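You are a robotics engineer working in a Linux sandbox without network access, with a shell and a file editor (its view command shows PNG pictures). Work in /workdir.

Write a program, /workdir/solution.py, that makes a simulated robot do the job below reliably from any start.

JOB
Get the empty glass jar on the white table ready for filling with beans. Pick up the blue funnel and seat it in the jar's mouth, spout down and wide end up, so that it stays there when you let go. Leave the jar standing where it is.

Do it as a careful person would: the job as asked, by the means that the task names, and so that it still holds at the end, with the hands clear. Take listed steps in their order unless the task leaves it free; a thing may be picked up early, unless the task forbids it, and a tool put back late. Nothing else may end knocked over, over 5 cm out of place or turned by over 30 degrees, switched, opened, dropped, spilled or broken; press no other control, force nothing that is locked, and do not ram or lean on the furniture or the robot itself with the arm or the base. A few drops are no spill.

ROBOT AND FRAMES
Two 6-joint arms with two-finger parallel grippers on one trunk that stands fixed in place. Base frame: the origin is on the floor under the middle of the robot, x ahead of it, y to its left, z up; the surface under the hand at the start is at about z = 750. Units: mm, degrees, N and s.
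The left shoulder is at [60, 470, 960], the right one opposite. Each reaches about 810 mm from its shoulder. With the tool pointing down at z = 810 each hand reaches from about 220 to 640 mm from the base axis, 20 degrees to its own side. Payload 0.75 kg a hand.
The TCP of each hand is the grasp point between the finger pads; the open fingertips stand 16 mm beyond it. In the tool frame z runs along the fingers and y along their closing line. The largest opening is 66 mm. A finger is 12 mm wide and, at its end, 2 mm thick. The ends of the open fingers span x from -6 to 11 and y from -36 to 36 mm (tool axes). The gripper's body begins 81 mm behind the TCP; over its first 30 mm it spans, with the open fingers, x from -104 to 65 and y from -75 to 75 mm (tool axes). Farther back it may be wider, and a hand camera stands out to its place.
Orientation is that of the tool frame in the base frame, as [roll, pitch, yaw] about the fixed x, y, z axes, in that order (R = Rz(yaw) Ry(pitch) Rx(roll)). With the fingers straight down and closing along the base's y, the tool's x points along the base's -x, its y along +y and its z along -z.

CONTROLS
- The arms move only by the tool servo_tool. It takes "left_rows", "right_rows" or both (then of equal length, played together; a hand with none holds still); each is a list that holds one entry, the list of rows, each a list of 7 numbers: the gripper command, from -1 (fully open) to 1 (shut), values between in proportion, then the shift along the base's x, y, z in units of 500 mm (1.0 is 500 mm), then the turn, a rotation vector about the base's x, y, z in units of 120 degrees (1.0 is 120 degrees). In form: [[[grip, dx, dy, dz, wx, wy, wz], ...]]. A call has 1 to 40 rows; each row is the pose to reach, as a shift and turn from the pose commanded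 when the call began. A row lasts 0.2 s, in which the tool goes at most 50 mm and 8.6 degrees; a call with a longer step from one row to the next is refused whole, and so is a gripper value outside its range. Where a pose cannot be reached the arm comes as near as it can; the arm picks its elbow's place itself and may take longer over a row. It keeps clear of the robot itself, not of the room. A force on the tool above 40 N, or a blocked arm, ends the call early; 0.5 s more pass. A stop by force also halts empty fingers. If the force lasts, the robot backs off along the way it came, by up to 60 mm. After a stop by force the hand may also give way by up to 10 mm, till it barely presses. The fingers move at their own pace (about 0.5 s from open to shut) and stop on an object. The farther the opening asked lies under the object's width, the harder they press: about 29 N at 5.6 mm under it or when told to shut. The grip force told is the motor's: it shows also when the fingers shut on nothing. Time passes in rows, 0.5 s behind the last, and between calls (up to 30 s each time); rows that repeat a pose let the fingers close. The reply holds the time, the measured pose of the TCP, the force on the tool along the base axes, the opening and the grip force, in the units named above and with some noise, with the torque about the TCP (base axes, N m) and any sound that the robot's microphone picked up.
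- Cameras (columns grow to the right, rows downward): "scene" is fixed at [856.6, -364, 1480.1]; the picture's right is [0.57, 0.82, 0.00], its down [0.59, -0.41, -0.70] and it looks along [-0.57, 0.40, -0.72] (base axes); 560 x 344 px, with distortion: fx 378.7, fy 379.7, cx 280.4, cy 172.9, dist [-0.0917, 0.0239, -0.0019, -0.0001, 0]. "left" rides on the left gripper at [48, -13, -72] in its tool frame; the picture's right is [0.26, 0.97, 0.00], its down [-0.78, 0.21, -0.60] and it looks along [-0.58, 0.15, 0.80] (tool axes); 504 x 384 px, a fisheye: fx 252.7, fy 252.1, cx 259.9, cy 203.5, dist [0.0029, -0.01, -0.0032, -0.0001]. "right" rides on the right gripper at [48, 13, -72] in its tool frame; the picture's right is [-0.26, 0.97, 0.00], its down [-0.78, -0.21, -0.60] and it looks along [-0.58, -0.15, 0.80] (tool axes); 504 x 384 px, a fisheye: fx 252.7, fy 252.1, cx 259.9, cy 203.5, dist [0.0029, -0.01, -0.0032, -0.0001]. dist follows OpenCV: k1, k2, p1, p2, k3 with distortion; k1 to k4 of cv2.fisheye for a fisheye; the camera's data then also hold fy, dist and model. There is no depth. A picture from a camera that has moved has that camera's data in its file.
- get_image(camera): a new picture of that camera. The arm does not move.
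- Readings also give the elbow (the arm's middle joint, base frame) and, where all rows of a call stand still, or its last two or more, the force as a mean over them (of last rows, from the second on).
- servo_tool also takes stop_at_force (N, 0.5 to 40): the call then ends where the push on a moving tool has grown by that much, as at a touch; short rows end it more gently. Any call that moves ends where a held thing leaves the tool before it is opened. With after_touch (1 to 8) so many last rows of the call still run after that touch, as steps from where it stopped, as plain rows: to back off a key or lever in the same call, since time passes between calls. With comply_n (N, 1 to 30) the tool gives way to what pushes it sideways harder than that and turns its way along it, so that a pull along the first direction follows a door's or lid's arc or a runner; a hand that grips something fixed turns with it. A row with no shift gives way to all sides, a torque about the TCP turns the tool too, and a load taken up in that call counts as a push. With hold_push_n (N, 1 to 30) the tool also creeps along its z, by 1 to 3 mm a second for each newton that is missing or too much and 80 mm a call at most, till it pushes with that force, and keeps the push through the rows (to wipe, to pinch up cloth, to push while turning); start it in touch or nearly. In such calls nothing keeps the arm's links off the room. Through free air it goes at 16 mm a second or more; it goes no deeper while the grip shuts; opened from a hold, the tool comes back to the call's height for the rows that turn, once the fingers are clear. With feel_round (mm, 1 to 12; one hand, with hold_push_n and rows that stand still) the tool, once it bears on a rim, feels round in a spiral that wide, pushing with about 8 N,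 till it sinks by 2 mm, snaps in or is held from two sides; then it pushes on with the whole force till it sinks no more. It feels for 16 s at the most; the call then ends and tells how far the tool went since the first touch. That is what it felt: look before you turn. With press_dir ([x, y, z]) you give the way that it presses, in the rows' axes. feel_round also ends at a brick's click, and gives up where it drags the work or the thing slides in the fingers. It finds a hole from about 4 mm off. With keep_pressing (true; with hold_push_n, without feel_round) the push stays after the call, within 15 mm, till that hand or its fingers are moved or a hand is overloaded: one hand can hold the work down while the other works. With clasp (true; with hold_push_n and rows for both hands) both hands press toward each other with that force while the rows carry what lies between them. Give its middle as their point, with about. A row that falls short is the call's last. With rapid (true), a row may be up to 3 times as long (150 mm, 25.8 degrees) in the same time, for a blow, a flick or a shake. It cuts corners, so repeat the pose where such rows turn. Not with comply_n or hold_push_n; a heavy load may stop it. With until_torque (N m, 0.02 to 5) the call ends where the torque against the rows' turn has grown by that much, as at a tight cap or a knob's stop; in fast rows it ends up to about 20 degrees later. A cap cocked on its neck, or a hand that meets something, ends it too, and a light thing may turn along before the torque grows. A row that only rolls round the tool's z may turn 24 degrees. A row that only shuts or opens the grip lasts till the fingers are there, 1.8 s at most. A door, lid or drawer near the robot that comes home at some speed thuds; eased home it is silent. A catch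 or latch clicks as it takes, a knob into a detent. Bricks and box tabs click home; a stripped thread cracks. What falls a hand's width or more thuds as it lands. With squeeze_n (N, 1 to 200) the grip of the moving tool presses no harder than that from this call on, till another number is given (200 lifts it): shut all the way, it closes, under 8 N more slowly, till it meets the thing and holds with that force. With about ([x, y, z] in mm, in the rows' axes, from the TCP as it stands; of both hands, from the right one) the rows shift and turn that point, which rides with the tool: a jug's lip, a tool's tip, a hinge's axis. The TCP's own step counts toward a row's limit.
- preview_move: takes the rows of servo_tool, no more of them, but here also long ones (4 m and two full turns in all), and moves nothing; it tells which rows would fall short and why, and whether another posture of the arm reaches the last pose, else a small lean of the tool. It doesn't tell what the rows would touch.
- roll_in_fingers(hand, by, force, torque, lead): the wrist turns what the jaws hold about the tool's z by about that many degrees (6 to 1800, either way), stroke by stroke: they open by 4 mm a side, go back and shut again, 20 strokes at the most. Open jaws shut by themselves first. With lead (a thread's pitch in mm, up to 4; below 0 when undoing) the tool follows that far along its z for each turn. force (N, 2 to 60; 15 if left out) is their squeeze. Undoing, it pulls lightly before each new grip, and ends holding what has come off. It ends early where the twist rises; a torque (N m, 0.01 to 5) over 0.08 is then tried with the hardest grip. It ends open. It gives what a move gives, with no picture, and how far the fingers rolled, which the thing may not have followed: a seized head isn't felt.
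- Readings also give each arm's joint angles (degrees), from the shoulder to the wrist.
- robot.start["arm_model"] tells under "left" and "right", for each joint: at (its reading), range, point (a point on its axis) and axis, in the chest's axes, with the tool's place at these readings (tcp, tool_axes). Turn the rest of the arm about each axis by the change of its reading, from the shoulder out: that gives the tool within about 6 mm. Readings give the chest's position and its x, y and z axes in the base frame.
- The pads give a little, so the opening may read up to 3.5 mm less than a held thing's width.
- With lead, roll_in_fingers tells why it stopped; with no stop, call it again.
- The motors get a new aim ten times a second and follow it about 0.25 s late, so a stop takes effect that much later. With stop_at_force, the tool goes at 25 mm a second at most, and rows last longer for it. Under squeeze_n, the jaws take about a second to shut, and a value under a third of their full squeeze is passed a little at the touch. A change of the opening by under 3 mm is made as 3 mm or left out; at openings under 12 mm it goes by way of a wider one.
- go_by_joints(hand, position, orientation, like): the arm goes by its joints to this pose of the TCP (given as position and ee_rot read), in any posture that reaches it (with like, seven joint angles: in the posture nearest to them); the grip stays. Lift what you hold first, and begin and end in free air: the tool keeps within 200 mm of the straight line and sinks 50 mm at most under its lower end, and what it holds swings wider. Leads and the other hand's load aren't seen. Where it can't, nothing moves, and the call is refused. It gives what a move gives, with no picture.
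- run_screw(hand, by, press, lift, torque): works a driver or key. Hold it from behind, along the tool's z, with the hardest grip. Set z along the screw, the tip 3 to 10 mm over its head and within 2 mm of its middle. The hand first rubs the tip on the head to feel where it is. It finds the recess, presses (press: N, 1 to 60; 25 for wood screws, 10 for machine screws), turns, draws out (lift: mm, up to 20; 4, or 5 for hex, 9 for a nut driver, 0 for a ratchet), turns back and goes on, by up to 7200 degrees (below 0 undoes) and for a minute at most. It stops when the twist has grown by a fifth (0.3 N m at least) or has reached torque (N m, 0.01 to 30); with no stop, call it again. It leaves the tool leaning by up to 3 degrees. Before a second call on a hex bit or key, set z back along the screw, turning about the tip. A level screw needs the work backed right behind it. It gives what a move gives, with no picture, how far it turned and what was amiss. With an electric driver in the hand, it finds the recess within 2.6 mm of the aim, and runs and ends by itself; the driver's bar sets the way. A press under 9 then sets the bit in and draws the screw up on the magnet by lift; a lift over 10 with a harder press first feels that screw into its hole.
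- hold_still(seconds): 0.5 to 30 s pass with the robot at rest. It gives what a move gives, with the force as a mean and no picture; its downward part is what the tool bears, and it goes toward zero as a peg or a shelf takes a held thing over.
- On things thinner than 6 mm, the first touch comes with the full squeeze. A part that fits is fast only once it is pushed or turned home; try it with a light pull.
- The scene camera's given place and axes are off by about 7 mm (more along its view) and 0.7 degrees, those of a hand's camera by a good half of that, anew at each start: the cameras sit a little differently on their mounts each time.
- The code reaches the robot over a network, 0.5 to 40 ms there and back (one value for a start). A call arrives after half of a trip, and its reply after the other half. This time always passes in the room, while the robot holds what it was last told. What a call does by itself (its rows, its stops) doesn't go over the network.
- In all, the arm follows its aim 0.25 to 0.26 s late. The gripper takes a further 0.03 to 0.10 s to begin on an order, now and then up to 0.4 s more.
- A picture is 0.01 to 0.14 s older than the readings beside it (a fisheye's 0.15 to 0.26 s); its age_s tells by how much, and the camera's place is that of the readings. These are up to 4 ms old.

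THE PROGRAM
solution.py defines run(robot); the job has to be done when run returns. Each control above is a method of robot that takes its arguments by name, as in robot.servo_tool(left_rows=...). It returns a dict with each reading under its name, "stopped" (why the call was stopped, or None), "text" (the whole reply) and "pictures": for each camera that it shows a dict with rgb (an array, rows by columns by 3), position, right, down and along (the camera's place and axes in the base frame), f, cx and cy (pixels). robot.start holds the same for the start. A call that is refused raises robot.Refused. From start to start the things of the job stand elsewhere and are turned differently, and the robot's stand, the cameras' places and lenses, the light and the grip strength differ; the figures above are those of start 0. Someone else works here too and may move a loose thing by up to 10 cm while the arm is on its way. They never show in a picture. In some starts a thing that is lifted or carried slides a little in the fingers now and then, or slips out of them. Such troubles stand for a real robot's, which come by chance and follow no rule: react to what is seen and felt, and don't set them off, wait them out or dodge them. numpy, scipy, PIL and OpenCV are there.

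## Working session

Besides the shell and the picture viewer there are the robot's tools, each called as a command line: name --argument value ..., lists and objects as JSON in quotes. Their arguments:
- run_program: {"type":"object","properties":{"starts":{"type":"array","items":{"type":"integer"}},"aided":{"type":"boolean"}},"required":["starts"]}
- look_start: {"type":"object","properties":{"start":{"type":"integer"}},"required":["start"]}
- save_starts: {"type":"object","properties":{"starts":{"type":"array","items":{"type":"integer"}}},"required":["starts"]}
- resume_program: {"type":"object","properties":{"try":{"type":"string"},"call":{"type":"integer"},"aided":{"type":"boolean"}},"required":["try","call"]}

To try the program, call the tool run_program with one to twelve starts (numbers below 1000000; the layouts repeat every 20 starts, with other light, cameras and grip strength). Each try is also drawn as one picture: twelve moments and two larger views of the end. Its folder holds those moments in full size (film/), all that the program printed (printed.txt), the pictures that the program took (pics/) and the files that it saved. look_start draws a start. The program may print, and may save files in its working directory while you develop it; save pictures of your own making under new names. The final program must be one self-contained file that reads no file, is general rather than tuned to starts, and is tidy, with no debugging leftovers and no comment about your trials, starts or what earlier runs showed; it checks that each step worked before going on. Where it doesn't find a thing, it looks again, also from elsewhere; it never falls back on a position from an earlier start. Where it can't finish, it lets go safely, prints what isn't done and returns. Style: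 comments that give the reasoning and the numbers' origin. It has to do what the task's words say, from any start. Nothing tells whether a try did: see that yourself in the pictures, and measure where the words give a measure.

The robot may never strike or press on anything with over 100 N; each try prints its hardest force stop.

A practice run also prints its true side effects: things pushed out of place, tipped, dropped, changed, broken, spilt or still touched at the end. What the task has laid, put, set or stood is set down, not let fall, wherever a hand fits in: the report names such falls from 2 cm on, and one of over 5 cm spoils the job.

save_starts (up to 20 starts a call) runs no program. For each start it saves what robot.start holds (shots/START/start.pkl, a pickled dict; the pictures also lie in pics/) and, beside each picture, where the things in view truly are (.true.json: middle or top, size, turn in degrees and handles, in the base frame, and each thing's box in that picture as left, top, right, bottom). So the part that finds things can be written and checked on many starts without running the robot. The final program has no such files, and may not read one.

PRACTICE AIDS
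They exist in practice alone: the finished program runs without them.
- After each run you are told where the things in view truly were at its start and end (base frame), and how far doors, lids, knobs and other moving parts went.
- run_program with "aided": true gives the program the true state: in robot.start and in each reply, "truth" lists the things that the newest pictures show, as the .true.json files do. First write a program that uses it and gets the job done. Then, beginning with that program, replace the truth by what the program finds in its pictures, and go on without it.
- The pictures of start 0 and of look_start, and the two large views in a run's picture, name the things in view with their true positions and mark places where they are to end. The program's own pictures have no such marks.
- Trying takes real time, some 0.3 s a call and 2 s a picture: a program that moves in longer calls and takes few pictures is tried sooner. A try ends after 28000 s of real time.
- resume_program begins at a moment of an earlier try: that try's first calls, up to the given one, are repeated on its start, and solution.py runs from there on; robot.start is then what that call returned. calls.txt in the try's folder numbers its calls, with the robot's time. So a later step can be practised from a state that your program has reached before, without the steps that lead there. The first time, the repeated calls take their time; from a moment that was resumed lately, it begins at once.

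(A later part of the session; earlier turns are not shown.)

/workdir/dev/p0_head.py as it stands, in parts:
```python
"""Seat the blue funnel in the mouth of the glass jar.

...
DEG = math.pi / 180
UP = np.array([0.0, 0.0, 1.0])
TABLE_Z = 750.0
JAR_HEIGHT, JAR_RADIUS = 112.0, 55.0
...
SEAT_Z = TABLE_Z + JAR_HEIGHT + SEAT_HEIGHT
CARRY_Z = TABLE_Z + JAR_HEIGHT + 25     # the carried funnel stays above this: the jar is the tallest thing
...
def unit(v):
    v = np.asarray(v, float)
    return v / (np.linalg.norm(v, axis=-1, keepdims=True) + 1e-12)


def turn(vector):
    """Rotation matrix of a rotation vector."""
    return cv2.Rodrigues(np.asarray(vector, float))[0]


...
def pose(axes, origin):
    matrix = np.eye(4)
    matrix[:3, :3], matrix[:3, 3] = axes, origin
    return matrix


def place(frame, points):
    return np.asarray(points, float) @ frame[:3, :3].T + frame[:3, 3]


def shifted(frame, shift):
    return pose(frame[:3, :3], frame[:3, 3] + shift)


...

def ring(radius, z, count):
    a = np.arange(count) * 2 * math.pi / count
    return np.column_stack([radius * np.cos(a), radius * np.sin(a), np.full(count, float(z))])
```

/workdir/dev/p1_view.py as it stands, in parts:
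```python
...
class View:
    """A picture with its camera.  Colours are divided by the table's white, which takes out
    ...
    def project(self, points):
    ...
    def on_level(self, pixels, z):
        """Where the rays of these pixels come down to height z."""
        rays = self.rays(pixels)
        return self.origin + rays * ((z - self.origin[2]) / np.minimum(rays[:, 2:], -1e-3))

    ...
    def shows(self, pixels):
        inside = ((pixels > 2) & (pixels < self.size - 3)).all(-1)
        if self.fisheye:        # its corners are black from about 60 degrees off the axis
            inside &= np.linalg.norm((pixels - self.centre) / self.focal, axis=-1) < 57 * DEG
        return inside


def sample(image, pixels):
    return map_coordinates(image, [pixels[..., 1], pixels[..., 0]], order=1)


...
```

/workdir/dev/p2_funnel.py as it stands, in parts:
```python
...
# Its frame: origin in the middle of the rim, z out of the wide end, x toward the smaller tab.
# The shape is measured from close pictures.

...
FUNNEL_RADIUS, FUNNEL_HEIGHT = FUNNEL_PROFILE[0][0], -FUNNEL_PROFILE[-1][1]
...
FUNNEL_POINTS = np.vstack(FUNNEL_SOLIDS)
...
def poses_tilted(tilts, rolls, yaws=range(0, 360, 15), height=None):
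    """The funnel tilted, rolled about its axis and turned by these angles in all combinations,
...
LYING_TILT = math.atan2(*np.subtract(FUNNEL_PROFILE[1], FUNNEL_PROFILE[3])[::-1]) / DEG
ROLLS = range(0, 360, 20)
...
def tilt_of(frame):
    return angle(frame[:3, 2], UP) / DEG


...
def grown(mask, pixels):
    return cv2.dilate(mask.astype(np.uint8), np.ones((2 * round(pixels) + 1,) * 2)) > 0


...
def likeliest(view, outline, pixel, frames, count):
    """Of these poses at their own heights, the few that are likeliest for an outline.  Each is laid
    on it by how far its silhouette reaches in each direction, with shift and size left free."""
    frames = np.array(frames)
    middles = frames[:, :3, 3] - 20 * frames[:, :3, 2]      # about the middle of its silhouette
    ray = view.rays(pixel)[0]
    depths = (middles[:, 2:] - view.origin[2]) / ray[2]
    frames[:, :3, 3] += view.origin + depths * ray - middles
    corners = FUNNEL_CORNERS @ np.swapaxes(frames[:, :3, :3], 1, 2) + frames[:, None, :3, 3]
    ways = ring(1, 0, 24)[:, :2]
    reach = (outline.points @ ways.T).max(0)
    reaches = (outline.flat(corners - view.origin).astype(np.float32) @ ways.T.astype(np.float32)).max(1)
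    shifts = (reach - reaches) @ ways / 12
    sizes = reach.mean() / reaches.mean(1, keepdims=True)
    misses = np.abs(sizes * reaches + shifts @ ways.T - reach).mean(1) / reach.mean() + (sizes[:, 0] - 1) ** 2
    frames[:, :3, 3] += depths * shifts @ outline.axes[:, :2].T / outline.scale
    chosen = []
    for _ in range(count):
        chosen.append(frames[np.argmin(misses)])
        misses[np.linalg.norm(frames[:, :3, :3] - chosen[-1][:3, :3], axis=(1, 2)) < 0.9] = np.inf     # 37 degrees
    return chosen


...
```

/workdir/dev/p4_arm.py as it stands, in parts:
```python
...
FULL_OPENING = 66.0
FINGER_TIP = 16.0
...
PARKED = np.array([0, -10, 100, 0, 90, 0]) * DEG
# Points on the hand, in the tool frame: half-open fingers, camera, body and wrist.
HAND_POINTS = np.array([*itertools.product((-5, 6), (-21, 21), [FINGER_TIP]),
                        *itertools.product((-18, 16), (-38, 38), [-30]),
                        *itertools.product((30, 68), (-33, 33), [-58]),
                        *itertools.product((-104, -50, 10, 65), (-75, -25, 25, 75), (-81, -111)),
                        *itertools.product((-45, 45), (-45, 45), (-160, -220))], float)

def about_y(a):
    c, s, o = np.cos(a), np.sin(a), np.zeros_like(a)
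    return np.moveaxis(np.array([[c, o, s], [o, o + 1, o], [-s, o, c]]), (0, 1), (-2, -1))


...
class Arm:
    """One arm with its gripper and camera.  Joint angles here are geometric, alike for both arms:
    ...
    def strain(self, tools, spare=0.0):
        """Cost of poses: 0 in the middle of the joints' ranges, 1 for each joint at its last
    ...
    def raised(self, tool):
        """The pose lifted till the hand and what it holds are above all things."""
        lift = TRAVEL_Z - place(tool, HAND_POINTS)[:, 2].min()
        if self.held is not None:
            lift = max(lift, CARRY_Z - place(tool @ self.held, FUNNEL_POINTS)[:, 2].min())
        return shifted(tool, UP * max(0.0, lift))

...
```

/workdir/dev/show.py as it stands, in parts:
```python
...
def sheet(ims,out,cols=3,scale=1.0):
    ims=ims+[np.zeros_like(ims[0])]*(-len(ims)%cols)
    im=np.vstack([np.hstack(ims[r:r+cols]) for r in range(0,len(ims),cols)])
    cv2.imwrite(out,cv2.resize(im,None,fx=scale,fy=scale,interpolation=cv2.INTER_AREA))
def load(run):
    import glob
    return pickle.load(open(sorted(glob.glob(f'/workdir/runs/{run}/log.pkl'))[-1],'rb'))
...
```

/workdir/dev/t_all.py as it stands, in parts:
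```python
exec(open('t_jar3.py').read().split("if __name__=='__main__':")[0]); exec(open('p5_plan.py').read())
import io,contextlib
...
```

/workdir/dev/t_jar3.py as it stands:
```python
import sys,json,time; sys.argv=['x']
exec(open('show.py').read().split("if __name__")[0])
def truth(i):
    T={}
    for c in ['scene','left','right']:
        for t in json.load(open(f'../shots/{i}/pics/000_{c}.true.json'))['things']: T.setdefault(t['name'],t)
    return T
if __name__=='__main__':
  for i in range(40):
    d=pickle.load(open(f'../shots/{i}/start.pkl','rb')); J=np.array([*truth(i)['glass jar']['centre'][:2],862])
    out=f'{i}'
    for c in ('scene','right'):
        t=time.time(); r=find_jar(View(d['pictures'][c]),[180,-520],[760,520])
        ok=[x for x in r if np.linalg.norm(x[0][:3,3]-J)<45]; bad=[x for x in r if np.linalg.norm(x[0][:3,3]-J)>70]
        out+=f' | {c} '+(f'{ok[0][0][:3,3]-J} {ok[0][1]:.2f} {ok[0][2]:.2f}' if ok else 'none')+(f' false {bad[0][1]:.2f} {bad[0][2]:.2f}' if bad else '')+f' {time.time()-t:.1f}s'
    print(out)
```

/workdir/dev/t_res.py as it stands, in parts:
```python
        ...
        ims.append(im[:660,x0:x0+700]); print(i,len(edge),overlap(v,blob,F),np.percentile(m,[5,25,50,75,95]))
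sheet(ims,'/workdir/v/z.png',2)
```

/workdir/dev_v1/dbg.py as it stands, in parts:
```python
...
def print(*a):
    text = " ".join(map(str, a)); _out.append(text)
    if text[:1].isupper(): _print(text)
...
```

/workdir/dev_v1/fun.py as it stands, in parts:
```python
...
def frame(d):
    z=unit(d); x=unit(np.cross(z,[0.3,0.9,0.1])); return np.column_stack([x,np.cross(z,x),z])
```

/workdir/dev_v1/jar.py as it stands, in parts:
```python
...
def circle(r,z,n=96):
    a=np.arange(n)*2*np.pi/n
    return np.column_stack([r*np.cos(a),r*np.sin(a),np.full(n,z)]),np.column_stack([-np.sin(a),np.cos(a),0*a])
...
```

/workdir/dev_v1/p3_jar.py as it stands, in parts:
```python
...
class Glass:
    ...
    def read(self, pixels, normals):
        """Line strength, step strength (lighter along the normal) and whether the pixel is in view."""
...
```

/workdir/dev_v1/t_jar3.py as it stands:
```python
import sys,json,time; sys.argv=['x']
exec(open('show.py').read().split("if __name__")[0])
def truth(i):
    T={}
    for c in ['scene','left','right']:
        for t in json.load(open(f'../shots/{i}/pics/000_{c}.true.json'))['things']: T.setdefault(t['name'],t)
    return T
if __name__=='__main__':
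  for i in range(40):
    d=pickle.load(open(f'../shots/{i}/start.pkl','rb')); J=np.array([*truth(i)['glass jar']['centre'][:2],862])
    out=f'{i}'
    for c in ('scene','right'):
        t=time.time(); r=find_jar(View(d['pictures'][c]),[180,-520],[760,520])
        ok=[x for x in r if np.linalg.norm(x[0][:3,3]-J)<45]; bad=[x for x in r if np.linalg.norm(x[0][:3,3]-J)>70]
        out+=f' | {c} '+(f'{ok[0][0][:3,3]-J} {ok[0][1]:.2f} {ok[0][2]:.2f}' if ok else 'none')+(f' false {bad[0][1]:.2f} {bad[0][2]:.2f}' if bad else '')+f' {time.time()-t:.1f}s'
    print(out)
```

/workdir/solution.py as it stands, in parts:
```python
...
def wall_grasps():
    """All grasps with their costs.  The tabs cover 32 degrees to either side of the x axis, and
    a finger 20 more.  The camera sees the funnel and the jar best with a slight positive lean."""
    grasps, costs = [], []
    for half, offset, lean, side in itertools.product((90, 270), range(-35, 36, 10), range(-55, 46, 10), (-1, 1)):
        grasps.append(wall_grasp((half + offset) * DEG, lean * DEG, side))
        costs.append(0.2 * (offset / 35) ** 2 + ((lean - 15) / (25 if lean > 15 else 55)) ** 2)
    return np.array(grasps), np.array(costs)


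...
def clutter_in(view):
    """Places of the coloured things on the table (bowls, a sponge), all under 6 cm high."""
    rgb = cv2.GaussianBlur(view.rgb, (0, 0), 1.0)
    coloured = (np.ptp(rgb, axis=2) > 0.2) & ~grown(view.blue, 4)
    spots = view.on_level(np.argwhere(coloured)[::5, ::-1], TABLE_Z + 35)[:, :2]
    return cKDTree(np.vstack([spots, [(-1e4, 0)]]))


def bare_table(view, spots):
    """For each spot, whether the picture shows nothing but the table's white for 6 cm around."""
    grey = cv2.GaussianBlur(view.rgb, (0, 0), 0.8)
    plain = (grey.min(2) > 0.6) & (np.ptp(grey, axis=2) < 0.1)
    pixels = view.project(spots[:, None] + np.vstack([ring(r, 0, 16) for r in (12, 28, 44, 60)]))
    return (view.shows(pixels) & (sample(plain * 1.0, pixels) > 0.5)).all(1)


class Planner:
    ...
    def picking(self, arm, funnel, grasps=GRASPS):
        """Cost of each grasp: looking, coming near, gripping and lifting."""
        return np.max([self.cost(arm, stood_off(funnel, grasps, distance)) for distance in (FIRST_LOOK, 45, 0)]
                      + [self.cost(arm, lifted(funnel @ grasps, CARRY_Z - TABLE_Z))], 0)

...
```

```bash
cd /workdir/dev; python - <<'E'
import re
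s=open('p4_arm.py').read()
old=s[s.index("# Points on the hand, in the tool frame"):s.index("def about_y")]
new='''

def hand_points(opening):
    """Points on the hand, in the tool frame: fingertips, fingers, camera, body and wrist."""
    return np.array([*itertools.product((-5, 6), (-opening / 2 - 3, opening / 2 + 3), [FINGER_TIP]),
                     *itertools.product((-18, 16), (-opening / 2 - 20, opening / 2 + 20), [-30]),
                     *itertools.product((30, 68), (-33, 33), [-58]),
                     *itertools.product((-104, -50, 10, 65), (-75, -25, 25, 75), (-81, -111)),
                     *itertools.product((-45, 45), (-45, 45), (-160, -220))], float)


'''
s=s.replace(old,new).replace("place(tool, HAND_POINTS)","place(tool, hand_points(FULL_OPENING))")
open('p4_arm.py','w').write(s)
E
cat > p5_plan.py <<'E'


# ------------------------------------------------------------------------------------ planning
# The funnel is wider than the fingers open, so they pinch its wall, one inside and one outside.
# Where its mouth is out of reach (upside down, or facing away), they take its spout and lay it
# down anew.  A grasp is the tool's pose in the funnel's frame.

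WALL_SLOPE = 10 * DEG       # the band under the rim tapers by this much
WALL_DEPTH = 14.0           # the band is 26 mm deep, then the cone would meet the inner finger
WALL_OPENING = 36.0         # leaves 17 mm on either side of the wall
SPOUT_MIDDLE = -61.5
SPOUT_DEPTH = 6.0           # of the fingertips past the spout's axis, which lies 15 mm over the table
FIRST_LOOK = 110.0          # from here the whole funnel shows, even 3 cm off its expected place
HOVER = 70.0                # over the seat; the spout then clears the jar's mouth by 28 mm
PLINTH_X, PLINTH_Z = 170.0, 835.0       # front and top of the plate that the arms stand on
STANDING = poses_tilted([0], [0], range(0, 360, 10))
# On its side, mouth toward the arms; at 80 degrees its band lies flat and the hand has more room.
LYING = poses_tilted([LYING_TILT, 80], ROLLS, range(105, 256, 30))


def wall_grasp(bearing, lean, side):
    """Pinching the wall at this bearing and leaning along it; a positive lean lowers the camera.
    side tells which finger is outside."""
    outward = np.array([math.cos(bearing), math.sin(bearing), 0])
    down = -UP * math.cos(WALL_SLOPE) - outward * math.sin(WALL_SLOPE)
    y = side * (outward * math.cos(WALL_SLOPE) - UP * math.sin(WALL_SLOPE))
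    z = turn(-y * lean) @ down
    middle = outward * (FUNNEL_RADIUS - 0.7) + down * WALL_DEPTH / 2
    return pose(np.column_stack([np.cross(y, z), y, z]),
                middle - z * (FINGER_TIP - WALL_DEPTH / 2 / math.cos(lean)))


def spout_grasp(bearing, slant):
    """Across the spout, slanted from its end toward this bearing.  With a positive slant the wide
    end points away from the camera."""
    axes = turn(UP * bearing) @ turn([0, slant, 0])
    return pose(axes, UP * SPOUT_MIDDLE - axes[:, 2] * (FINGER_TIP - SPOUT_DEPTH))


def wall_grasps():
    """All grasps with their costs.  The tabs cover 32 degrees to either side of the x axis, and
    a finger 20 more.  The camera sees the funnel and the jar best with a slight positive lean."""
    grasps, costs = [], []
    for half, offset, lean, side in itertools.product((90, 270), range(-35, 36, 10), range(-55, 46, 10), (-1, 1)):
        grasps.append(wall_grasp((half + offset) * DEG, lean * DEG, side))
        costs.append(0.2 * (offset / 35) ** 2 + ((lean - 15) / (25 if lean > 15 else 55)) ** 2)
    return np.array(grasps), np.array(costs)


WALL_GRASPS, WALL_COSTS = wall_grasps()
# Slanted further, the tabs would come near the gripper's body on one side, the camera on the other.
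SPOUT_GRASPS = np.array([spout_grasp(bearing * DEG, slant * DEG)
                         for bearing in range(0, 360, 10) for slant in (-60, -50, -40, 40, 50, 60, 70, 80, 90)])


def by_wall(grasps):
    """Whether a grasp, or a stack of like ones, is of the wall: those of the spout are near the axis."""
    return bool(np.linalg.norm(grasps[..., :2, 3], axis=-1).min() > FUNNEL_RADIUS / 2)


def opening_for(grasps):
    return WALL_OPENING if by_wall(grasps) else FULL_OPENING


def stood_off(funnel, grasps, distance):
    """The tool drawn back from a grasp, or from a stack of them.  From the wall it goes half-way
    between the directions of the fingers and of the wall, which both lie in the wall's plane."""
    closing, along = grasps[..., :3, 1], grasps[..., :3, 2]
    wall = unit(UP - closing * closing[..., 2:]) if by_wall(grasps) else 0
    return funnel @ shifted(grasps, distance * unit(wall - along))


def clutter_in(view):
    """Places of the coloured things on the table (bowls, a sponge), all under 6 cm high."""
    rgb = cv2.GaussianBlur(view.rgb, (0, 0), 1.0)
    coloured = (np.ptp(rgb, axis=2) > 0.2) & ~grown(view.blue, 4)
    spots = view.on_level(np.argwhere(coloured)[::5, ::-1], TABLE_Z + 35)[:, :2]
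    return cKDTree(np.vstack([spots, [(-1e4, 0)]]))


def bare_table(view, spots):
    """For each spot, whether the picture shows nothing but the table's white for 6 cm around."""
    grey = cv2.GaussianBlur(view.rgb, (0, 0), 0.8)
    plain = (grey.min(2) > 0.6) & (np.ptp(grey, axis=2) < 0.1)
    pixels = view.project(spots[:, None] + np.vstack([ring(r, 0, 16) for r in (12, 28, 44, 60)]))
    return (view.shows(pixels) & (sample(plain * 1.0, pixels) > 0.5)).all(1)


class Planner:
    """Weighs arm poses against the joints' ranges and the things on the table.  A cost of 1 is
    about that of a joint at the end of its range, or of a hand within 1 cm of something."""

    def __init__(self, arms):
        self.arms = arms
        self.jar = self.clutter = self.bare = None
        self.failed = []        # tool poses of grasps that did not hold

    def take_in(self, views):
        """Note the things to keep clear of, and the bare spots that both arms reach.  Those well
        in from the table's edge come first, so that a funnel that tips over stays on the table."""
        self.clutter = clutter_in(views[0])
        spots = np.array([*itertools.product(range(280, 560, 20), range(-300, 301, 20), [TABLE_Z])])
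        spots = spots[np.any([bare_table(view, spots) for view in views], 0)
                      & (self.clutter.query(spots[:, :2])[0] > 110)]
        self.bare = spots[np.argsort(np.hypot(spots[:, 0] - 390, spots[:, 1]) + np.abs(spots[:, 1]))]

    def seats(self):
        """The funnel in the jar, in all turns about its axis."""
        return shifted(STANDING, [*self.jar[:2, 3], SEAT_Z - TABLE_Z - FUNNEL_HEIGHT])

    def rests(self, grasps, origin):
        """The poses in which these grasps can put the funnel down: on the best bare spot that leaves
        a hand room beside the jar, or for want of one at the origin, where it was picked up."""
        spot = next((spot for spot in self.bare if np.linalg.norm(spot[:2] - self.jar[:2, 3]) > 170), origin[:3, 3])
        frames = STANDING if by_wall(grasps) else LYING
        return shifted(frames, (spot + 25 * frames[:, :3, 2]) * [1, 1, 0])      # its middle on the spot

    def cost(self, arm, tools, opening):
        points = hand_points(opening) @ np.swapaxes(tools[..., :3, :3], -1, -2) + tools[..., None, :3, 3]
        x, z = points[..., 0], points[..., 2]
        to_jar = np.maximum(np.linalg.norm(points[..., :2] - self.jar[:2, 3], axis=-1) - JAR_RADIUS,
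                            z - TABLE_Z - JAR_HEIGHT)
        room = np.min([z - TABLE_Z, to_jar, np.maximum(x - PLINTH_X, z - PLINTH_Z)], 0).min(-1)
        low = (z < TABLE_Z + 70) & (room > 0)[..., None]
        near = np.full(z.shape, np.inf)
        near[low] = self.clutter.query(points[low][:, :2], distance_upper_bound=35)[0]
        return (arm.strain(tools) + np.where(room < 5, np.inf, (np.maximum(40 - room, 0) / 30) ** 2)
                + 2 * np.clip(1 - near.min(-1) / 35, 0, 1))

    def picking(self, arm, funnel, grasps):
        """Cost of each grasp: looking, coming near, gripping and lifting."""
        tools = funnel @ grasps
        stages = [stood_off(funnel, grasps, FIRST_LOOK), stood_off(funnel, grasps, 45), tools,
                  shifted(tools, UP * (CARRY_Z - TABLE_Z))]
        tried = sum((np.linalg.norm(tools[:, :3, 3] - tool[:3, 3], axis=1) < 30) & (turned(tools, tool) < 25)
                    for tool in self.failed)
        return np.max([self.cost(arm, stage, opening_for(grasps)) for stage in stages], 0) + tried

    def setting(self, arm, targets, grasps):
        """Cost of bringing the funnel down to each of the targets with each of the grasps."""
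        tools = targets[:, None] @ grasps
        height = max(HOVER, CARRY_Z + FUNNEL_HEIGHT - targets[0, 2, 3])
        return np.maximum(self.cost(arm, tools, opening_for(grasps)), arm.strain(shifted(tools, UP * height)))

    def choose(self, funnel, busy=None):
        """The arm and the grasp for the next pick, and whether it leads straight to the jar; None
        if all are out of reach.  Where one arm can't reach both things with ease, it pays to stand
        the funnel between the arms first."""
        seating = {arm: WALL_COSTS + self.setting(arm, self.seats(), WALL_GRASPS).min(0) for arm in self.arms}
        stands = self.rests(WALL_GRASPS, funnel)
        stands_there = tilt_of(funnel) < 20 and apart(funnel, stands[0])[0] < 60
        onward = min((self.picking(arm, stands[0], WALL_GRASPS) + seating[arm]).min() for arm in self.arms)

        def picking(arm, grasps):
            # A slight liking for the hand's present pose keeps the choice from flipping between equals.
            unlike = np.minimum(turned(funnel @ grasps, arm.tool) / 40, 1) if arm is busy else 1
            return self.picking(arm, funnel, grasps) + 0.6 * unlike

        options = []
        for arm in self.arms:
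            costs = picking(arm, WALL_GRASPS)
            options.append((costs + seating[arm], arm, WALL_GRASPS, True))
            if not stands_there:
                costs = costs + WALL_COSTS + self.setting(arm, stands, WALL_GRASPS).min(0) + onward + 1
                options.append((costs, arm, WALL_GRASPS, False))
            if tilt_of(funnel) > 40:
                costs = picking(arm, SPOUT_GRASPS) + onward + 2.5      # two more picks may follow
                some = np.isfinite(costs)
                if some.any():
                    costs[some] += self.setting(arm, self.rests(SPOUT_GRASPS, funnel), SPOUT_GRASPS[some]).min(0)
                options.append((costs, arm, SPOUT_GRASPS, False))
        costs, arm, grasps, direct = min(options, key=lambda option: option[0].min())
        print("  options", [(o[1].side, "direct" if o[3] else "stand" if by_wall(o[2]) else "lay", round(float(o[0].min()), 2)) for o in options])  # DEBUG
        return (arm, grasps[np.argmin(costs)], direct) if np.isfinite(costs.min()) else None
E
python - <<'E'
s=open('/workdir/dev/p0_head.py').read()
s=s.replace('''def shifted(frame, shift):
    return pose(frame[:3, :3], frame[:3, 3] + shift)
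''','''def shifted(frames, shift):
    """A pose, or a stack of them, moved without turning."""
    frames = np.array(frames)
    frames[..., :3, 3] += shift
    return frames
''')
s=s.replace('''def ring(radius''','''def turned(frames, frame):
    """The angle (degrees) between a pose, or each of a stack, and another."""
    return np.arccos(np.clip(((frames[..., :3, :3] * frame[:3, :3]).sum((-1, -2)) - 1) / 2, -1, 1)) / DEG


def apart(a, b):
    """Distance (mm) and angle (degrees) between two poses."""
    return np.linalg.norm(b[:3, 3] - a[:3, 3]), turned(a, b)


def ring(radius''')
open('/workdir/dev/p0_head.py','w').write(s)
s=open('/workdir/dev/p2_funnel.py').read()
s=s.replace("misses[np.linalg.norm(frames[:, :3, :3] - chosen[-1][:3, :3], axis=(1, 2)) < 0.9] = np.inf     # 37 degrees","misses[turned(frames, chosen[-1]) < 37] = np.inf")
open('/workdir/dev/p2_funnel.py','w').write(s)
E
cat > t_cov.py <<'E'
exec(open('t_jar3.py').read().split("if __name__=='__main__':")[0]); exec(open('p5_plan.py').read())
import io,contextlib
class Rb: pass
rng=np.random.default_rng(0); res=[]
for i in range(20):
    d=pickle.load(open(f'../shots/{i}/start.pkl','rb')); T=truth(i); rb=Rb(); rb.start=d
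    arms=[Arm(rb,s,dict(d)) for s in('left','right')]
    V=[View(d['pictures'][c]) for c in('scene','left','right')]
    J=pose(np.eye(3),[*T['glass jar']['centre'][:2],862]); P=Planner(arms); P.jar=J; P.take_in(V)
    for k in range(8):
        while True:
            p=np.array(T['funnel']['centre'][:2])+rng.uniform(-110,110,2)
            if p[0]>250 and np.linalg.norm(p-J[:2,3])>115: break
        tilt=180 if k>5 else LYING_TILT
        ax=turn(UP*rng.uniform(0,6.3))@turn([0,tilt*DEG,0])@turn(UP*rng.uniform(0,6.3))
        F=pose(ax,[*p,750-(FUNNEL_POINTS@ax[2]).min()])
        if F[2,3]>803: continue
        b=io.StringIO(); t=time.time()
        with contextlib.redirect_stdout(b): r=P.choose(F)
        o=eval(b.getvalue().split('options')[1].replace('inf','99')); c=min(x[2] for x in o)
        res.append(c)
        if c>4.8:
            G=r[1] if r else None
            print(i,round(tilt),p,'to jar',np.linalg.norm(p-J[:2,3]).round(),'mouth',round(math.atan2(ax[1,2],ax[0,2])/DEG),'tab up',round(abs(ax[2,0]),2),[x for x in o if x[2]<99], '' if r is None or by_wall(G) else ('slant',round(math.atan2(-G[2,0],G[2,2])/DEG)),round(time.time()-t,1))
print(len(res),np.percentile(res,[25,50,75,90]),np.mean(np.array(res)>90))
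E
time python t_cov.py
```

```text
0 59 [542.1  56.4] to jar 234.0 mouth 15 tab up 0.86 [('left', 'stand', 7.12), ('left', 'lay', 5.36), ('right', 'lay', 6.98)] ('slant', 90) 0.3
0 59 [521.6 202.7] to jar 375.0 mouth -66 tab up 0.86 [('left', 'stand', 5.45), ('left', 'lay', 5.42)] ('slant', 80) 0.2
1 180 [285.7 -98.6] to jar 148.0 mouth 146 tab up 0.0 [('left', 'lay', 5.13), ('right', 'lay', 8.39)] ('slant', 50) 0.3
1 180 [255.   17.7] to jar 250.0 mouth 108 tab up 0.0 [('left', 'lay', 5.01), ('right', 'lay', 8.35)] ('slant', 50) 0.3
6 59 [664.7   1.9] to jar 234.0 mouth -180 tab up 0.02 []  0.2
6 59 [653.8 154.5] to jar 342.0 mouth -30 tab up 0.6 [('left', 'lay', 6.16)] ('slant', 90) 0.2
7 59 [617.2 134.9] to jar 208.0 mouth -66 tab up 0.68 [('left', 'lay', 5.18)] ('slant', 80) 0.2
7 59 [525.  100.6] to jar 169.0 mouth -1 tab up 0.18 [('left', 'lay', 5.79)] ('slant', 90) 0.2
8 180 [315.1 158.2] to jar 136.0 mouth 172 tab up 0.0 [('right', 'lay', 5.66)] ('slant', 50) 0.3
8 180 [322.2 271. ] to jar 200.0 mouth 44 tab up 0.0 [('left', 'lay', 7.21)] ('slant', -60) 0.3
9 59 [478.1  23.9] to jar 283.0 mouth 0 tab up 0.51 [('left', 'lay', 5.37), ('right', 'lay', 6.07)] ('slant', 90) 0.3
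9 180 [ 558.7 -136.1] to jar 230.0 mouth -109 tab up 0.0 [('right', 'lay', 5.71)] ('slant', -60) 0.3
10 180 [ 318.6 -169. ] to jar 119.0 mouth -8 tab up 0.0 [('left', 'lay', 5.06)] ('slant', 50) 0.3
12 59 [607.7 201.4] to jar 258.0 mouth -5 tab up 0.46 [('left', 'lay', 5.98)] ('slant', 90) 0.2
12 59 [508.2 124.8] to jar 133.0 mouth -79 tab up 0.41 [('left', 'lay', 6.15)] ('slant', 90) 0.2
12 180 [544.7 203.8] to jar 209.0 mouth -95 tab up 0.0 []  0.3
12 180 [493.8 138.1] to jar 128.0 mouth 83 tab up 0.0 []  0.3
13 59 [571.1 260. ] to jar 353.0 mouth -9 tab up 0.4 [('left', 'lay', 6.33)] ('slant', 90) 0.2
138 [2.4 3.2 4.1 5.2] 0.021739130434782608
real	0m39.819s
user	0m37.983s
sys	0m1.185s
```

```bash
cd /workdir/dev; cat > t_dbg.py <<'E'
exec(open('t_jar3.py').read().split("if __name__=='__main__':")[0]); exec(open('p5_plan.py').read())
class Rb: pass
for i,p,tilt,yaw in ((12,(544.7,203.8),180,0),(12,(493.8,138.1),180,0),(6,(664.7,1.9),59.4,180),(8,(322,271),180,0)):
    d=pickle.load(open(f'../shots/{i}/start.pkl','rb')); T=truth(i); rb=Rb(); rb.start=d
    arms=[Arm(rb,s,dict(d)) for s in('left','right')]
    V=[View(d['pictures'][c]) for c in('scene','left','right')]
    J=pose(np.eye(3),[*T['glass jar']['centre'][:2],862]); P=Planner(arms); P.jar=J; P.take_in(V)
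    F=shifted(poses_tilted([tilt],[90],[yaw])[0],[*p,0]); print(J[:2,3],P.rests(SPOUT_GRASPS,F)[0,:3,3])
    for a in arms:
        G=SPOUT_GRASPS if tilt>90 else WALL_GRASPS
        c=P.picking(a,F,G); print(a.side,np.isfinite(c).sum(),c.min())
        for st in (stood_off(F,G,110),stood_off(F,G,45),F@G,shifted(F@G,UP*137)):
            print('   ',np.isfinite(P.cost(a,st,66)).sum(),np.isfinite(a.strain(st)).sum())
        if tilt>90: s=P.setting(a,P.rests(G,F),G).min(0); print('  set',s.reshape(36,-1).min(0),'pick',c.reshape(36,-1).min(0))
E
python t_dbg.py
```

```text
[391.  62.] [274.4 -59.2 798.6]
left 66 0.0
    88 129
    80 132
    72 132
    138 138
  set [inf inf inf inf inf inf inf 0.9 0.2] pick [0.  0.  0.  0.  0.  0.6 inf inf inf]
right 0 inf
    1 11
    0 0
    0 0
    0 0
  set [0.  0.1 1.  0.3 0.  0.  0.  0.  0. ] pick [inf inf inf inf inf inf inf inf inf]
[391.  62.] [274.4 -59.2 798.6]
left 46 0.0
    88 128
    57 134
    51 138
    129 145
  set [inf inf inf inf inf inf inf 0.9 0.2] pick [0.  0.  0.  0.  0.  0.6 inf inf inf]
right 0 inf
    28 55
    0 33
    0 6
    12 20
  set [0.  0.1 1.  0.3 0.  0.  0.  0.  0. ] pick [inf inf inf inf inf inf inf inf inf]
[ 478. -139.] [374.4  20.8 798.6]
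left 0 inf
    54 84
    13 33
    0 0
    42 42
right 0 inf
    22 84
    7 29
    0 0
    38 43
[443. 112.] [294.4  20.8 798.6]
left 97 0.0
    159 218
    138 247
    113 255
    250 250
  set [2.3 inf inf inf inf 3.  inf 0.7 0.1] pick [0.5 0.3 0.1 0.  0.  0.6 inf inf inf]
right 0 inf
    15 29
    3 11
    0 0
    3 3
  set [0.  0.1 1.  0.2 0.  0.  0.  0.  0. ] pick [inf inf inf inf inf inf inf inf inf]
```

```bash
cd /workdir/dev; python - <<'E'
s=open('p5_plan.py').read()
a=s.index("    def rests(self"); b=s.index("    def cost(self")
s=s[:a]+'''    def rests(self, grasps, funnel):
        """The poses in which these grasps can put the funnel down, and the cost of going on from
        each.  They are on a few bare spots that leave a hand room beside the jar, or for want of
        one where the funnel was picked up."""
        spots = []
        for spot in self.bare[np.linalg.norm(self.bare[:, :2] - self.jar[:2, 3], axis=1) > 170]:
            if len(spots) < 4 and all(np.linalg.norm(spot - other) > 90 for other in spots):
                spots.append(spot)
        spots = np.array(spots or [funnel[:3, 3]]) * [1, 1, 0]
        seating = {arm: self.seating(arm) for arm in self.arms}
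        onward = [min((self.picking(arm, shifted(STANDING[0], spot), WALL_GRASPS) + seating[arm]).min()
                      for arm in self.arms) + 0.3 * rank for rank, spot in enumerate(spots)]
        frames = STANDING if by_wall(grasps) else LYING
        return np.vstack([shifted(frames, spot) for spot in spots]), np.repeat(onward, len(frames))

'''+s[b:]
a=s.index("    def choose(self")
s=s[:a]+'''    def seating(self, arm):
        return WALL_COSTS + self.setting(arm, self.seats(), WALL_GRASPS).min(0)

    def choose(self, funnel, busy=None):
        """The arm and the grasp for the next pick, and whether it leads straight to the jar; None
        if all are out of reach.  Where one arm can't reach both things with ease, it pays to put
        the funnel down between the arms first."""
        options = []
        ways = [(WALL_GRASPS, WALL_COSTS + 1)]      # putting it down costs one more pick, or two
        ways += [(SPOUT_GRASPS, 2.5)] * (tilt_of(funnel) > 40)
        for grasps, detour in ways:
            rests, onward = self.rests(grasps, funnel)
            for arm in self.arms:
                # A slight liking for the hand's present pose keeps the choice from flipping between equals.
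                unlike = np.minimum(turned(funnel @ grasps, arm.tool) / 40, 1) if arm is busy else 1
                picking = self.picking(arm, funnel, grasps) + 0.6 * unlike
                if by_wall(grasps):
                    options.append((picking + self.seating(arm), arm, grasps, True))
                costs, some = picking + detour, np.isfinite(picking)
                if some.any():
                    costs[some] += (self.setting(arm, rests, grasps[some]) + onward[:, None]).min(0)
                    options.append((costs, arm, grasps, False))
        costs, arm, grasps, direct = min(options, key=lambda option: option[0].min())
        print("  options", [(o[1].side, "direct" if o[3] else "stand" if by_wall(o[2]) else "lay", round(float(o[0].min()), 2)) for o in options])  # DEBUG
        return (arm, grasps[np.argmin(costs)], direct) if np.isfinite(costs.min()) else None
'''
open('p5_plan.py','w').write(s)
E
time python t_cov.py
```

```text
0 59 [542.1  56.4] to jar 234.0 mouth 15 tab up 0.86 [('left', 'stand', 7.12), ('left', 'lay', 5.36), ('right', 'lay', 5.94)] ('slant', 90) 0.5
0 59 [521.6 202.7] to jar 375.0 mouth -66 tab up 0.86 [('left', 'stand', 5.45), ('left', 'lay', 5.35)] ('slant', 80) 0.4
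6 59 [664.7   1.9] to jar 234.0 mouth -180 tab up 0.02 []  0.4
6 59 [653.8 154.5] to jar 342.0 mouth -30 tab up 0.6 [('left', 'lay', 6.13)] ('slant', 90) 0.4
7 59 [617.2 134.9] to jar 208.0 mouth -66 tab up 0.68 [('left', 'lay', 5.18)] ('slant', 80) 0.6
7 59 [525.  100.6] to jar 169.0 mouth -1 tab up 0.18 [('left', 'lay', 5.79)] ('slant', 90) 0.5
8 180 [315.1 158.2] to jar 136.0 mouth 172 tab up 0.0 [('left', 'lay', 6.03), ('right', 'lay', 5.67)] ('slant', 50) 0.7
8 180 [322.2 271. ] to jar 200.0 mouth 44 tab up 0.0 [('left', 'lay', 5.6)] ('slant', 60) 0.8
9 59 [478.1  23.9] to jar 283.0 mouth 0 tab up 0.51 [('left', 'lay', 5.37), ('right', 'lay', 6.07)] ('slant', 90) 0.4
9 180 [ 558.7 -136.1] to jar 230.0 mouth -109 tab up 0.0 [('right', 'lay', 5.77)] ('slant', -60) 0.7
10 180 [ 318.6 -169. ] to jar 119.0 mouth -8 tab up 0.0 [('left', 'lay', 5.05), ('right', 'lay', 6.71)] ('slant', 50) 0.7
12 59 [607.7 201.4] to jar 258.0 mouth -5 tab up 0.46 [('left', 'lay', 6.46)] ('slant', 90) 0.4
12 59 [508.2 124.8] to jar 133.0 mouth -79 tab up 0.41 [('left', 'lay', 6.23)] ('slant', 90) 0.4
12 180 [544.7 203.8] to jar 209.0 mouth -95 tab up 0.0 []  0.7
12 180 [493.8 138.1] to jar 128.0 mouth 83 tab up 0.0 []  0.5
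13 59 [571.1 260. ] to jar 353.0 mouth -9 tab up 0.4 [('left', 'lay', 6.33)] ('slant', 90) 0.4
138 [2.4 3.1 4.1 5.2] 0.021739130434782608
real	1m15.351s
user	1m7.719s
sys	0m4.984s
```

```bash
cd /workdir/dev; cat > t_dbg.py <<'E'
exec(open('t_jar3.py').read().split("if __name__=='__main__':")[0]); exec(open('p5_plan.py').read())
class Rb: pass
ims=[]
for i in range(20):
    d=pickle.load(open(f'../shots/{i}/start.pkl','rb')); T=truth(i); rb=Rb(); rb.start=d
    arms=[Arm(rb,s,dict(d)) for s in('left','right')]
    V=[View(d['pictures'][c]) for c in('scene','left','right')]
    J=pose(np.eye(3),[*T['glass jar']['centre'][:2],862]); P=Planner(arms); P.jar=J; P.take_in(V)
    R,c=P.rests(WALL_GRASPS,J); print(i,J[:2,3],len(P.bare),R[::36,:2,3].tolist(),c[::36].round(2).tolist())
    im=np.clip(V[0].rgb[:,:,::-1]*190,0,255).astype(np.uint8).copy()
    for u in V[0].project(P.bare): cv2.circle(im,tuple(np.round(u).astype(int)),1,(0,200,0),-1)
    for u in V[0].project(R[::36,:3,3]-UP*72): cv2.circle(im,tuple(np.round(u).astype(int)),3,(0,0,255),-1)
    cv2.putText(im,str(i),(5,22),0,0.7,(0,0,255),2)
    if i in (0,2,6,8,12,13): ims.append(cv2.resize(im,(560,344)))
sheet(ims,'/workdir/v/z.png',3,1.0)
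E
python t_dbg.py
```

```text
0 [ 482. -170.] 330 [[400.0, 0.0], [300.0, 0.0], [500.0, 0.0], [400.0, 100.0]] [0.94, 1.21, 2.1, 2.7]
1 [ 410. -179.] 197 [[500.0, 40.0], [280.0, -60.0], [280.0, 60.0], [360.0, 120.0]] [1.91, 1.25, 1.51, 2.67]
2 [ 508. -117.] 373 [[380.0, 0.0], [280.0, 0.0], [460.0, 60.0], [360.0, 100.0]] [0.91, 1.21, 2.41, 2.24]
3 [ 425. -140.] 237 [[320.0, 0.0], [420.0, 40.0], [540.0, 20.0], [540.0, 120.0]] [0.94, 1.56, 3.02, 3.32]
4 [399. -41.] 305 [[300.0, 100.0], [460.0, 120.0], [300.0, -180.0], [400.0, 200.0]] [0.94, 1.25, 1.54, 1.84]
5 [456.  10.] 312 [[280.0, 0.0], [320.0, -100.0], [300.0, 100.0], [400.0, -160.0]] [0.91, 1.24, 1.52, 1.85]
6 [ 478. -139.] 345 [[380.0, 0.0], [280.0, 0.0], [380.0, 100.0], [300.0, -100.0]] [0.94, 1.21, 2.11, 1.81]
7 [561. -65.] 364 [[380.0, 0.0], [280.0, 0.0], [380.0, 100.0], [380.0, -100.0]] [1.16, 1.52, 2.12, 2.06]
8 [443. 112.] 248 [[300.0, 0.0], [380.0, -60.0], [280.0, -100.0], [440.0, -140.0]] [0.91, 1.38, 1.61, 2.88]
9 [ 347. -227.] 281 [[380.0, 0.0], [280.0, 0.0], [540.0, 0.0], [460.0, 60.0]] [0.91, 1.21, 2.44, 2.7]
10 [ 437. -174.] 251 [[380.0, 0.0], [480.0, 0.0], [280.0, 0.0], [380.0, 100.0]] [0.94, 1.62, 1.51, 2.41]
11 [ 363. -179.] 222 [[380.0, 0.0], [280.0, 0.0], [520.0, 0.0], [400.0, 100.0]] [1.04, 1.27, 2.24, 2.7]
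12 [391.  62.] 289 [[280.0, -80.0], [500.0, -80.0], [380.0, -120.0], [460.0, -180.0]] [0.97, 1.26, 1.6, 1.86]
13 [411. -55.] 259 [[280.0, 60.0], [400.0, 120.0], [300.0, 160.0], [480.0, 180.0]] [0.94, 1.36, 1.6, 1.91]
14 [ 339. -217.] 163 [[380.0, 0.0], [280.0, 0.0], [360.0, 100.0], [280.0, 160.0]] [0.95, 1.24, 1.94, 2.92]
15 [ 273. -184.] 151 [[400.0, 0.0], [500.0, 0.0], [340.0, 80.0], [440.0, 100.0]] [1.0, 1.59, 1.66, 2.72]
16 [ 407. -256.] 286 [[400.0, 0.0], [300.0, 0.0], [500.0, 0.0], [400.0, 100.0]] [0.91, 1.21, 1.89, 2.71]
17 [ 386. -156.] 234 [[380.0, 20.0], [280.0, 0.0], [480.0, 20.0], [400.0, 120.0]] [1.0, 1.27, 2.4, 2.97]
18 [ 336. -168.] 209 [[400.0, 0.0], [500.0, 40.0], [340.0, 80.0], [440.0, 120.0]] [1.11, 2.17, 1.66, 2.84]
19 [ 377. -273.] 216 [[380.0, 0.0], [280.0, 0.0], [480.0, -40.0], [440.0, 80.0]] [0.91, 1.21, 1.54, 2.73]
```

View /workdir/v/z.png

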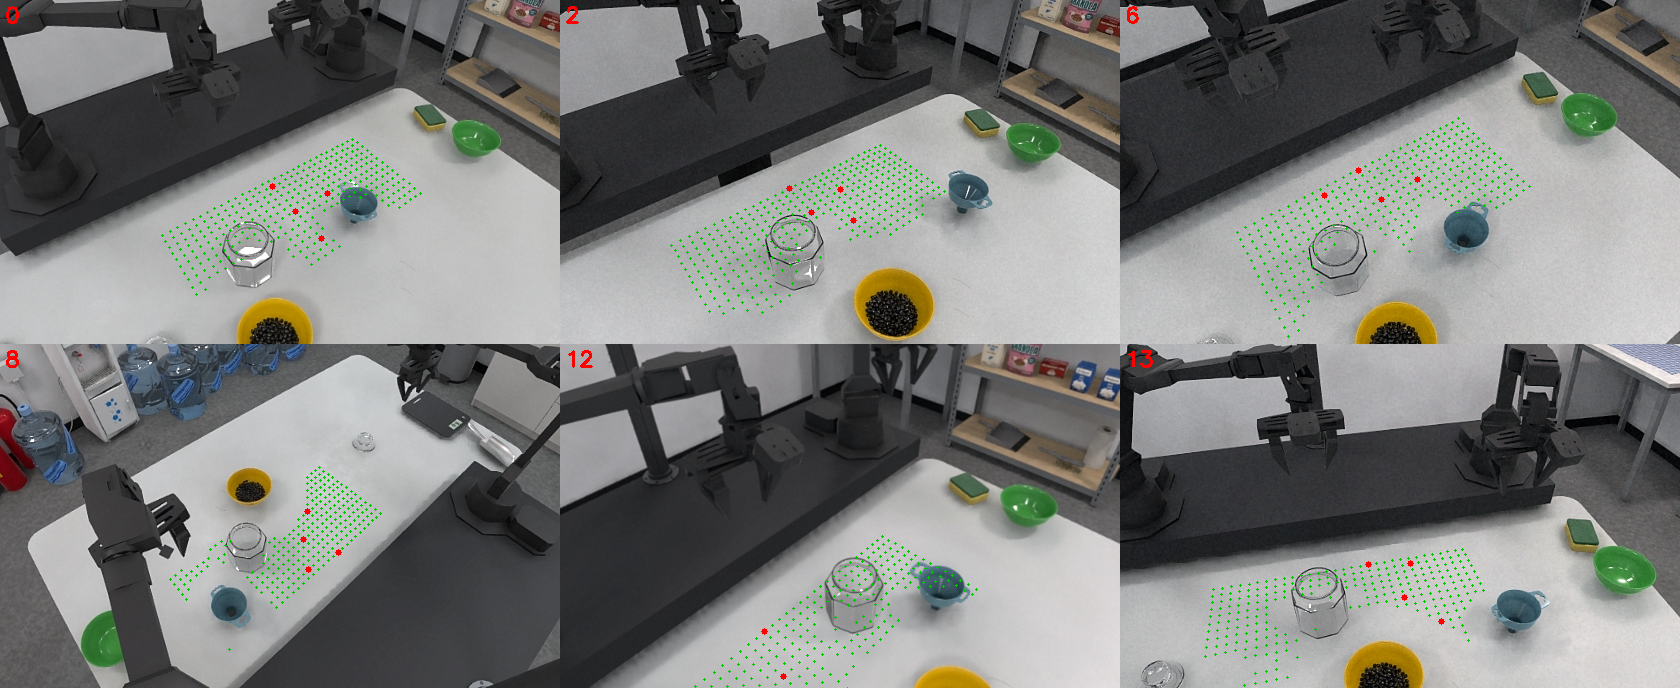

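```bash
cd /workdir/dev; python - <<'E'
s=open('p5_plan.py').read()
s=s.replace("if len(spots) < 4 and all(np.linalg.norm(spot - other) > 90 for other in spots):","if len(spots) < 6 and all(np.linalg.norm(spot - other) > 130 for other in spots):")
s=s.replace("range(280, 560, 20), range(-300, 301, 20), [TABLE_Z])])","range(300, 560, 20), range(-300, 301, 20), [TABLE_Z])])")
s=s.replace("+ 0.3 * rank for","+ 0.25 * rank for")
open('p5_plan.py','w').write(s)
E
python t_dbg.py; time python t_cov.py
```

```text
0 [ 482. -170.] 299 [[380.0, 0.0], [520.0, 0.0], [440.0, 120.0], [300.0, -120.0], [300.0, 120.0], [380.0, 240.0]] [0.94, 2.09, 3.11, 1.66, 2.28, inf]
1 [ 410. -179.] 176 [[500.0, 40.0], [320.0, 100.0], [440.0, 160.0], [320.0, 240.0], [500.0, 280.0]] [1.91, 1.45, 4.27, 4.49, 4.84]
2 [ 508. -117.] 342 [[380.0, 0.0], [500.0, 60.0], [320.0, -120.0], [320.0, 120.0], [440.0, 180.0], [380.0, -240.0]] [0.91, 2.66, 1.41, 2.13, 4.82, 2.16]
3 [ 425. -140.] 209 [[320.0, 0.0], [500.0, 40.0], [300.0, 180.0], [520.0, 180.0], [300.0, -260.0], [400.0, 300.0]] [0.94, 2.69, 2.92, 3.16, 1.91, 3.71]
4 [399. -41.] 280 [[300.0, 100.0], [460.0, 120.0], [300.0, -180.0], [460.0, -200.0], [400.0, 240.0], [540.0, 240.0]] [0.94, 1.2, 1.44, 1.66, 1.94, 2.19]
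5 [456.  10.] 282 [[300.0, -60.0], [300.0, 80.0], [400.0, -160.0], [540.0, -140.0], [360.0, 200.0], [300.0, -260.0]] [0.92, 1.17, 1.45, 1.69, 1.94, 2.19]
6 [ 478. -139.] 314 [[380.0, 0.0], [440.0, 120.0], [300.0, -120.0], [300.0, 120.0], [380.0, 240.0], [540.0, 220.0]] [0.94, 2.86, 1.41, 2.03, 4.85, 5.12]
7 [561. -65.] 333 [[380.0, 0.0], [440.0, 120.0], [320.0, -120.0], [300.0, 120.0], [440.0, -200.0], [380.0, 240.0]] [1.16, 2.86, 1.66, 2.04, 2.16, 4.98]
8 [443. 112.] 224 [[300.0, 0.0], [420.0, -60.0], [300.0, -140.0], [480.0, -180.0], [360.0, -260.0], [540.0, 260.0]] [0.91, 1.63, 2.11, 2.73, 2.98, 2.16]
9 [ 347. -227.] 256 [[380.0, 0.0], [540.0, 0.0], [440.0, 120.0], [300.0, 120.0], [380.0, 240.0], [540.0, 220.0]] [0.91, 2.09, 3.1, 2.03, inf, inf]
10 [ 437. -174.] 235 [[400.0, 0.0], [540.0, 0.0], [300.0, 100.0], [460.0, 120.0], [360.0, 220.0], [520.0, 240.0]] [0.95, 2.8, 1.58, 3.54, 5.1, 5.39]
11 [ 363. -179.] 195 [[380.0, 0.0], [520.0, 0.0], [440.0, 120.0], [300.0, 120.0], [380.0, 240.0], [540.0, 220.0]] [1.04, 1.89, 3.01, 2.03, 3.52, 3.76]
12 [391.  62.] 258 [[500.0, -80.0], [320.0, -100.0], [320.0, 220.0], [500.0, -220.0], [360.0, -240.0], [460.0, 240.0]] [0.96, 1.22, 1.44, 1.71, 1.96, 2.16]
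13 [411. -55.] 228 [[300.0, 80.0], [420.0, 140.0], [320.0, -200.0], [540.0, -180.0], [300.0, 220.0], [540.0, 220.0]] [0.94, 1.29, 1.44, 1.66, 2.0, 2.25]
14 [ 339. -217.] 137 [[380.0, 0.0], [320.0, 120.0], [500.0, 220.0], [320.0, 260.0]] [0.95, 1.63, 4.48, 4.67]
15 [ 273. -184.] 137 [[380.0, 0.0], [520.0, 0.0], [440.0, 120.0], [300.0, 120.0], [360.0, 240.0]] [1.0, 1.82, 2.32, 2.03, 2.82]
16 [ 407. -256.] 255 [[400.0, 0.0], [540.0, 0.0], [300.0, -100.0], [300.0, 100.0], [520.0, 140.0], [400.0, 200.0]] [0.91, 2.09, 1.41, 1.84, inf, inf]
17 [ 386. -156.] 219 [[380.0, 20.0], [520.0, 40.0], [400.0, 160.0], [540.0, 180.0], [300.0, 260.0], [440.0, 300.0]] [1.0, 2.5, 2.87, 3.12, 3.38, 3.67]
18 [ 336. -168.] 196 [[400.0, 0.0], [540.0, 40.0], [340.0, 120.0], [480.0, 160.0], [340.0, 260.0], [480.0, 300.0]] [1.11, 2.22, 2.02, 2.69, 2.94, 3.21]
19 [ 377. -273.] 196 [[400.0, 0.0], [300.0, 100.0], [500.0, -100.0], [460.0, 120.0], [360.0, 220.0]] [0.91, 1.33, 1.54, 3.54, inf]
0 59 [542.1  56.4] to jar 234.0 mouth 15 tab up 0.86 [('left', 'stand', 7.12), ('left', 'lay', 5.36), ('right', 'lay', 6.4)] ('slant', 90) 0.4
0 59 [521.6 202.7] to jar 375.0 mouth -66 tab up 0.86 [('left', 'stand', 5.45), ('left', 'lay', 5.35)] ('slant', 80) 0.4
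6 59 [664.7   1.9] to jar 234.0 mouth -180 tab up 0.02 []  0.3
6 59 [653.8 154.5] to jar 342.0 mouth -30 tab up 0.6 [('left', 'lay', 6.16)] ('slant', 90) 0.4
7 59 [617.2 134.9] to jar 208.0 mouth -66 tab up 0.68 [('left', 'lay', 5.18)] ('slant', 80) 0.4
7 59 [525.  100.6] to jar 169.0 mouth -1 tab up 0.18 [('left', 'lay', 5.79)] ('slant', 90) 0.4
8 180 [315.1 158.2] to jar 136.0 mouth 172 tab up 0.0 [('left', 'lay', 5.94), ('right', 'lay', 5.67)] ('slant', 50) 0.9
8 180 [322.2 271. ] to jar 200.0 mouth 44 tab up 0.0 [('left', 'lay', 5.59)] ('slant', 50) 1.2
9 59 [478.1  23.9] to jar 283.0 mouth 0 tab up 0.51 [('left', 'lay', 5.37), ('right', 'lay', 6.07)] ('slant', 90) 0.4
9 180 [ 558.7 -136.1] to jar 230.0 mouth -109 tab up 0.0 [('right', 'lay', 5.77)] ('slant', -60) 0.8
10 180 [ 318.6 -169. ] to jar 119.0 mouth -8 tab up 0.0 [('left', 'lay', 5.06), ('right', 'lay', 5.54)] ('slant', 50) 0.8
12 59 [607.7 201.4] to jar 258.0 mouth -5 tab up 0.46 [('left', 'lay', 6.31)] ('slant', 90) 0.4
12 59 [508.2 124.8] to jar 133.0 mouth -79 tab up 0.41 [('left', 'lay', 6.07)] ('slant', 90) 0.4
13 59 [571.1 260. ] to jar 353.0 mouth -9 tab up 0.4 [('left', 'lay', 6.33)] ('slant', 90) 0.4
138 [2.4 3.2 4.1 4.8] 0.007246376811594203
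real	1m20.094s
user	1m12.548s
sys	0m7.748s
```

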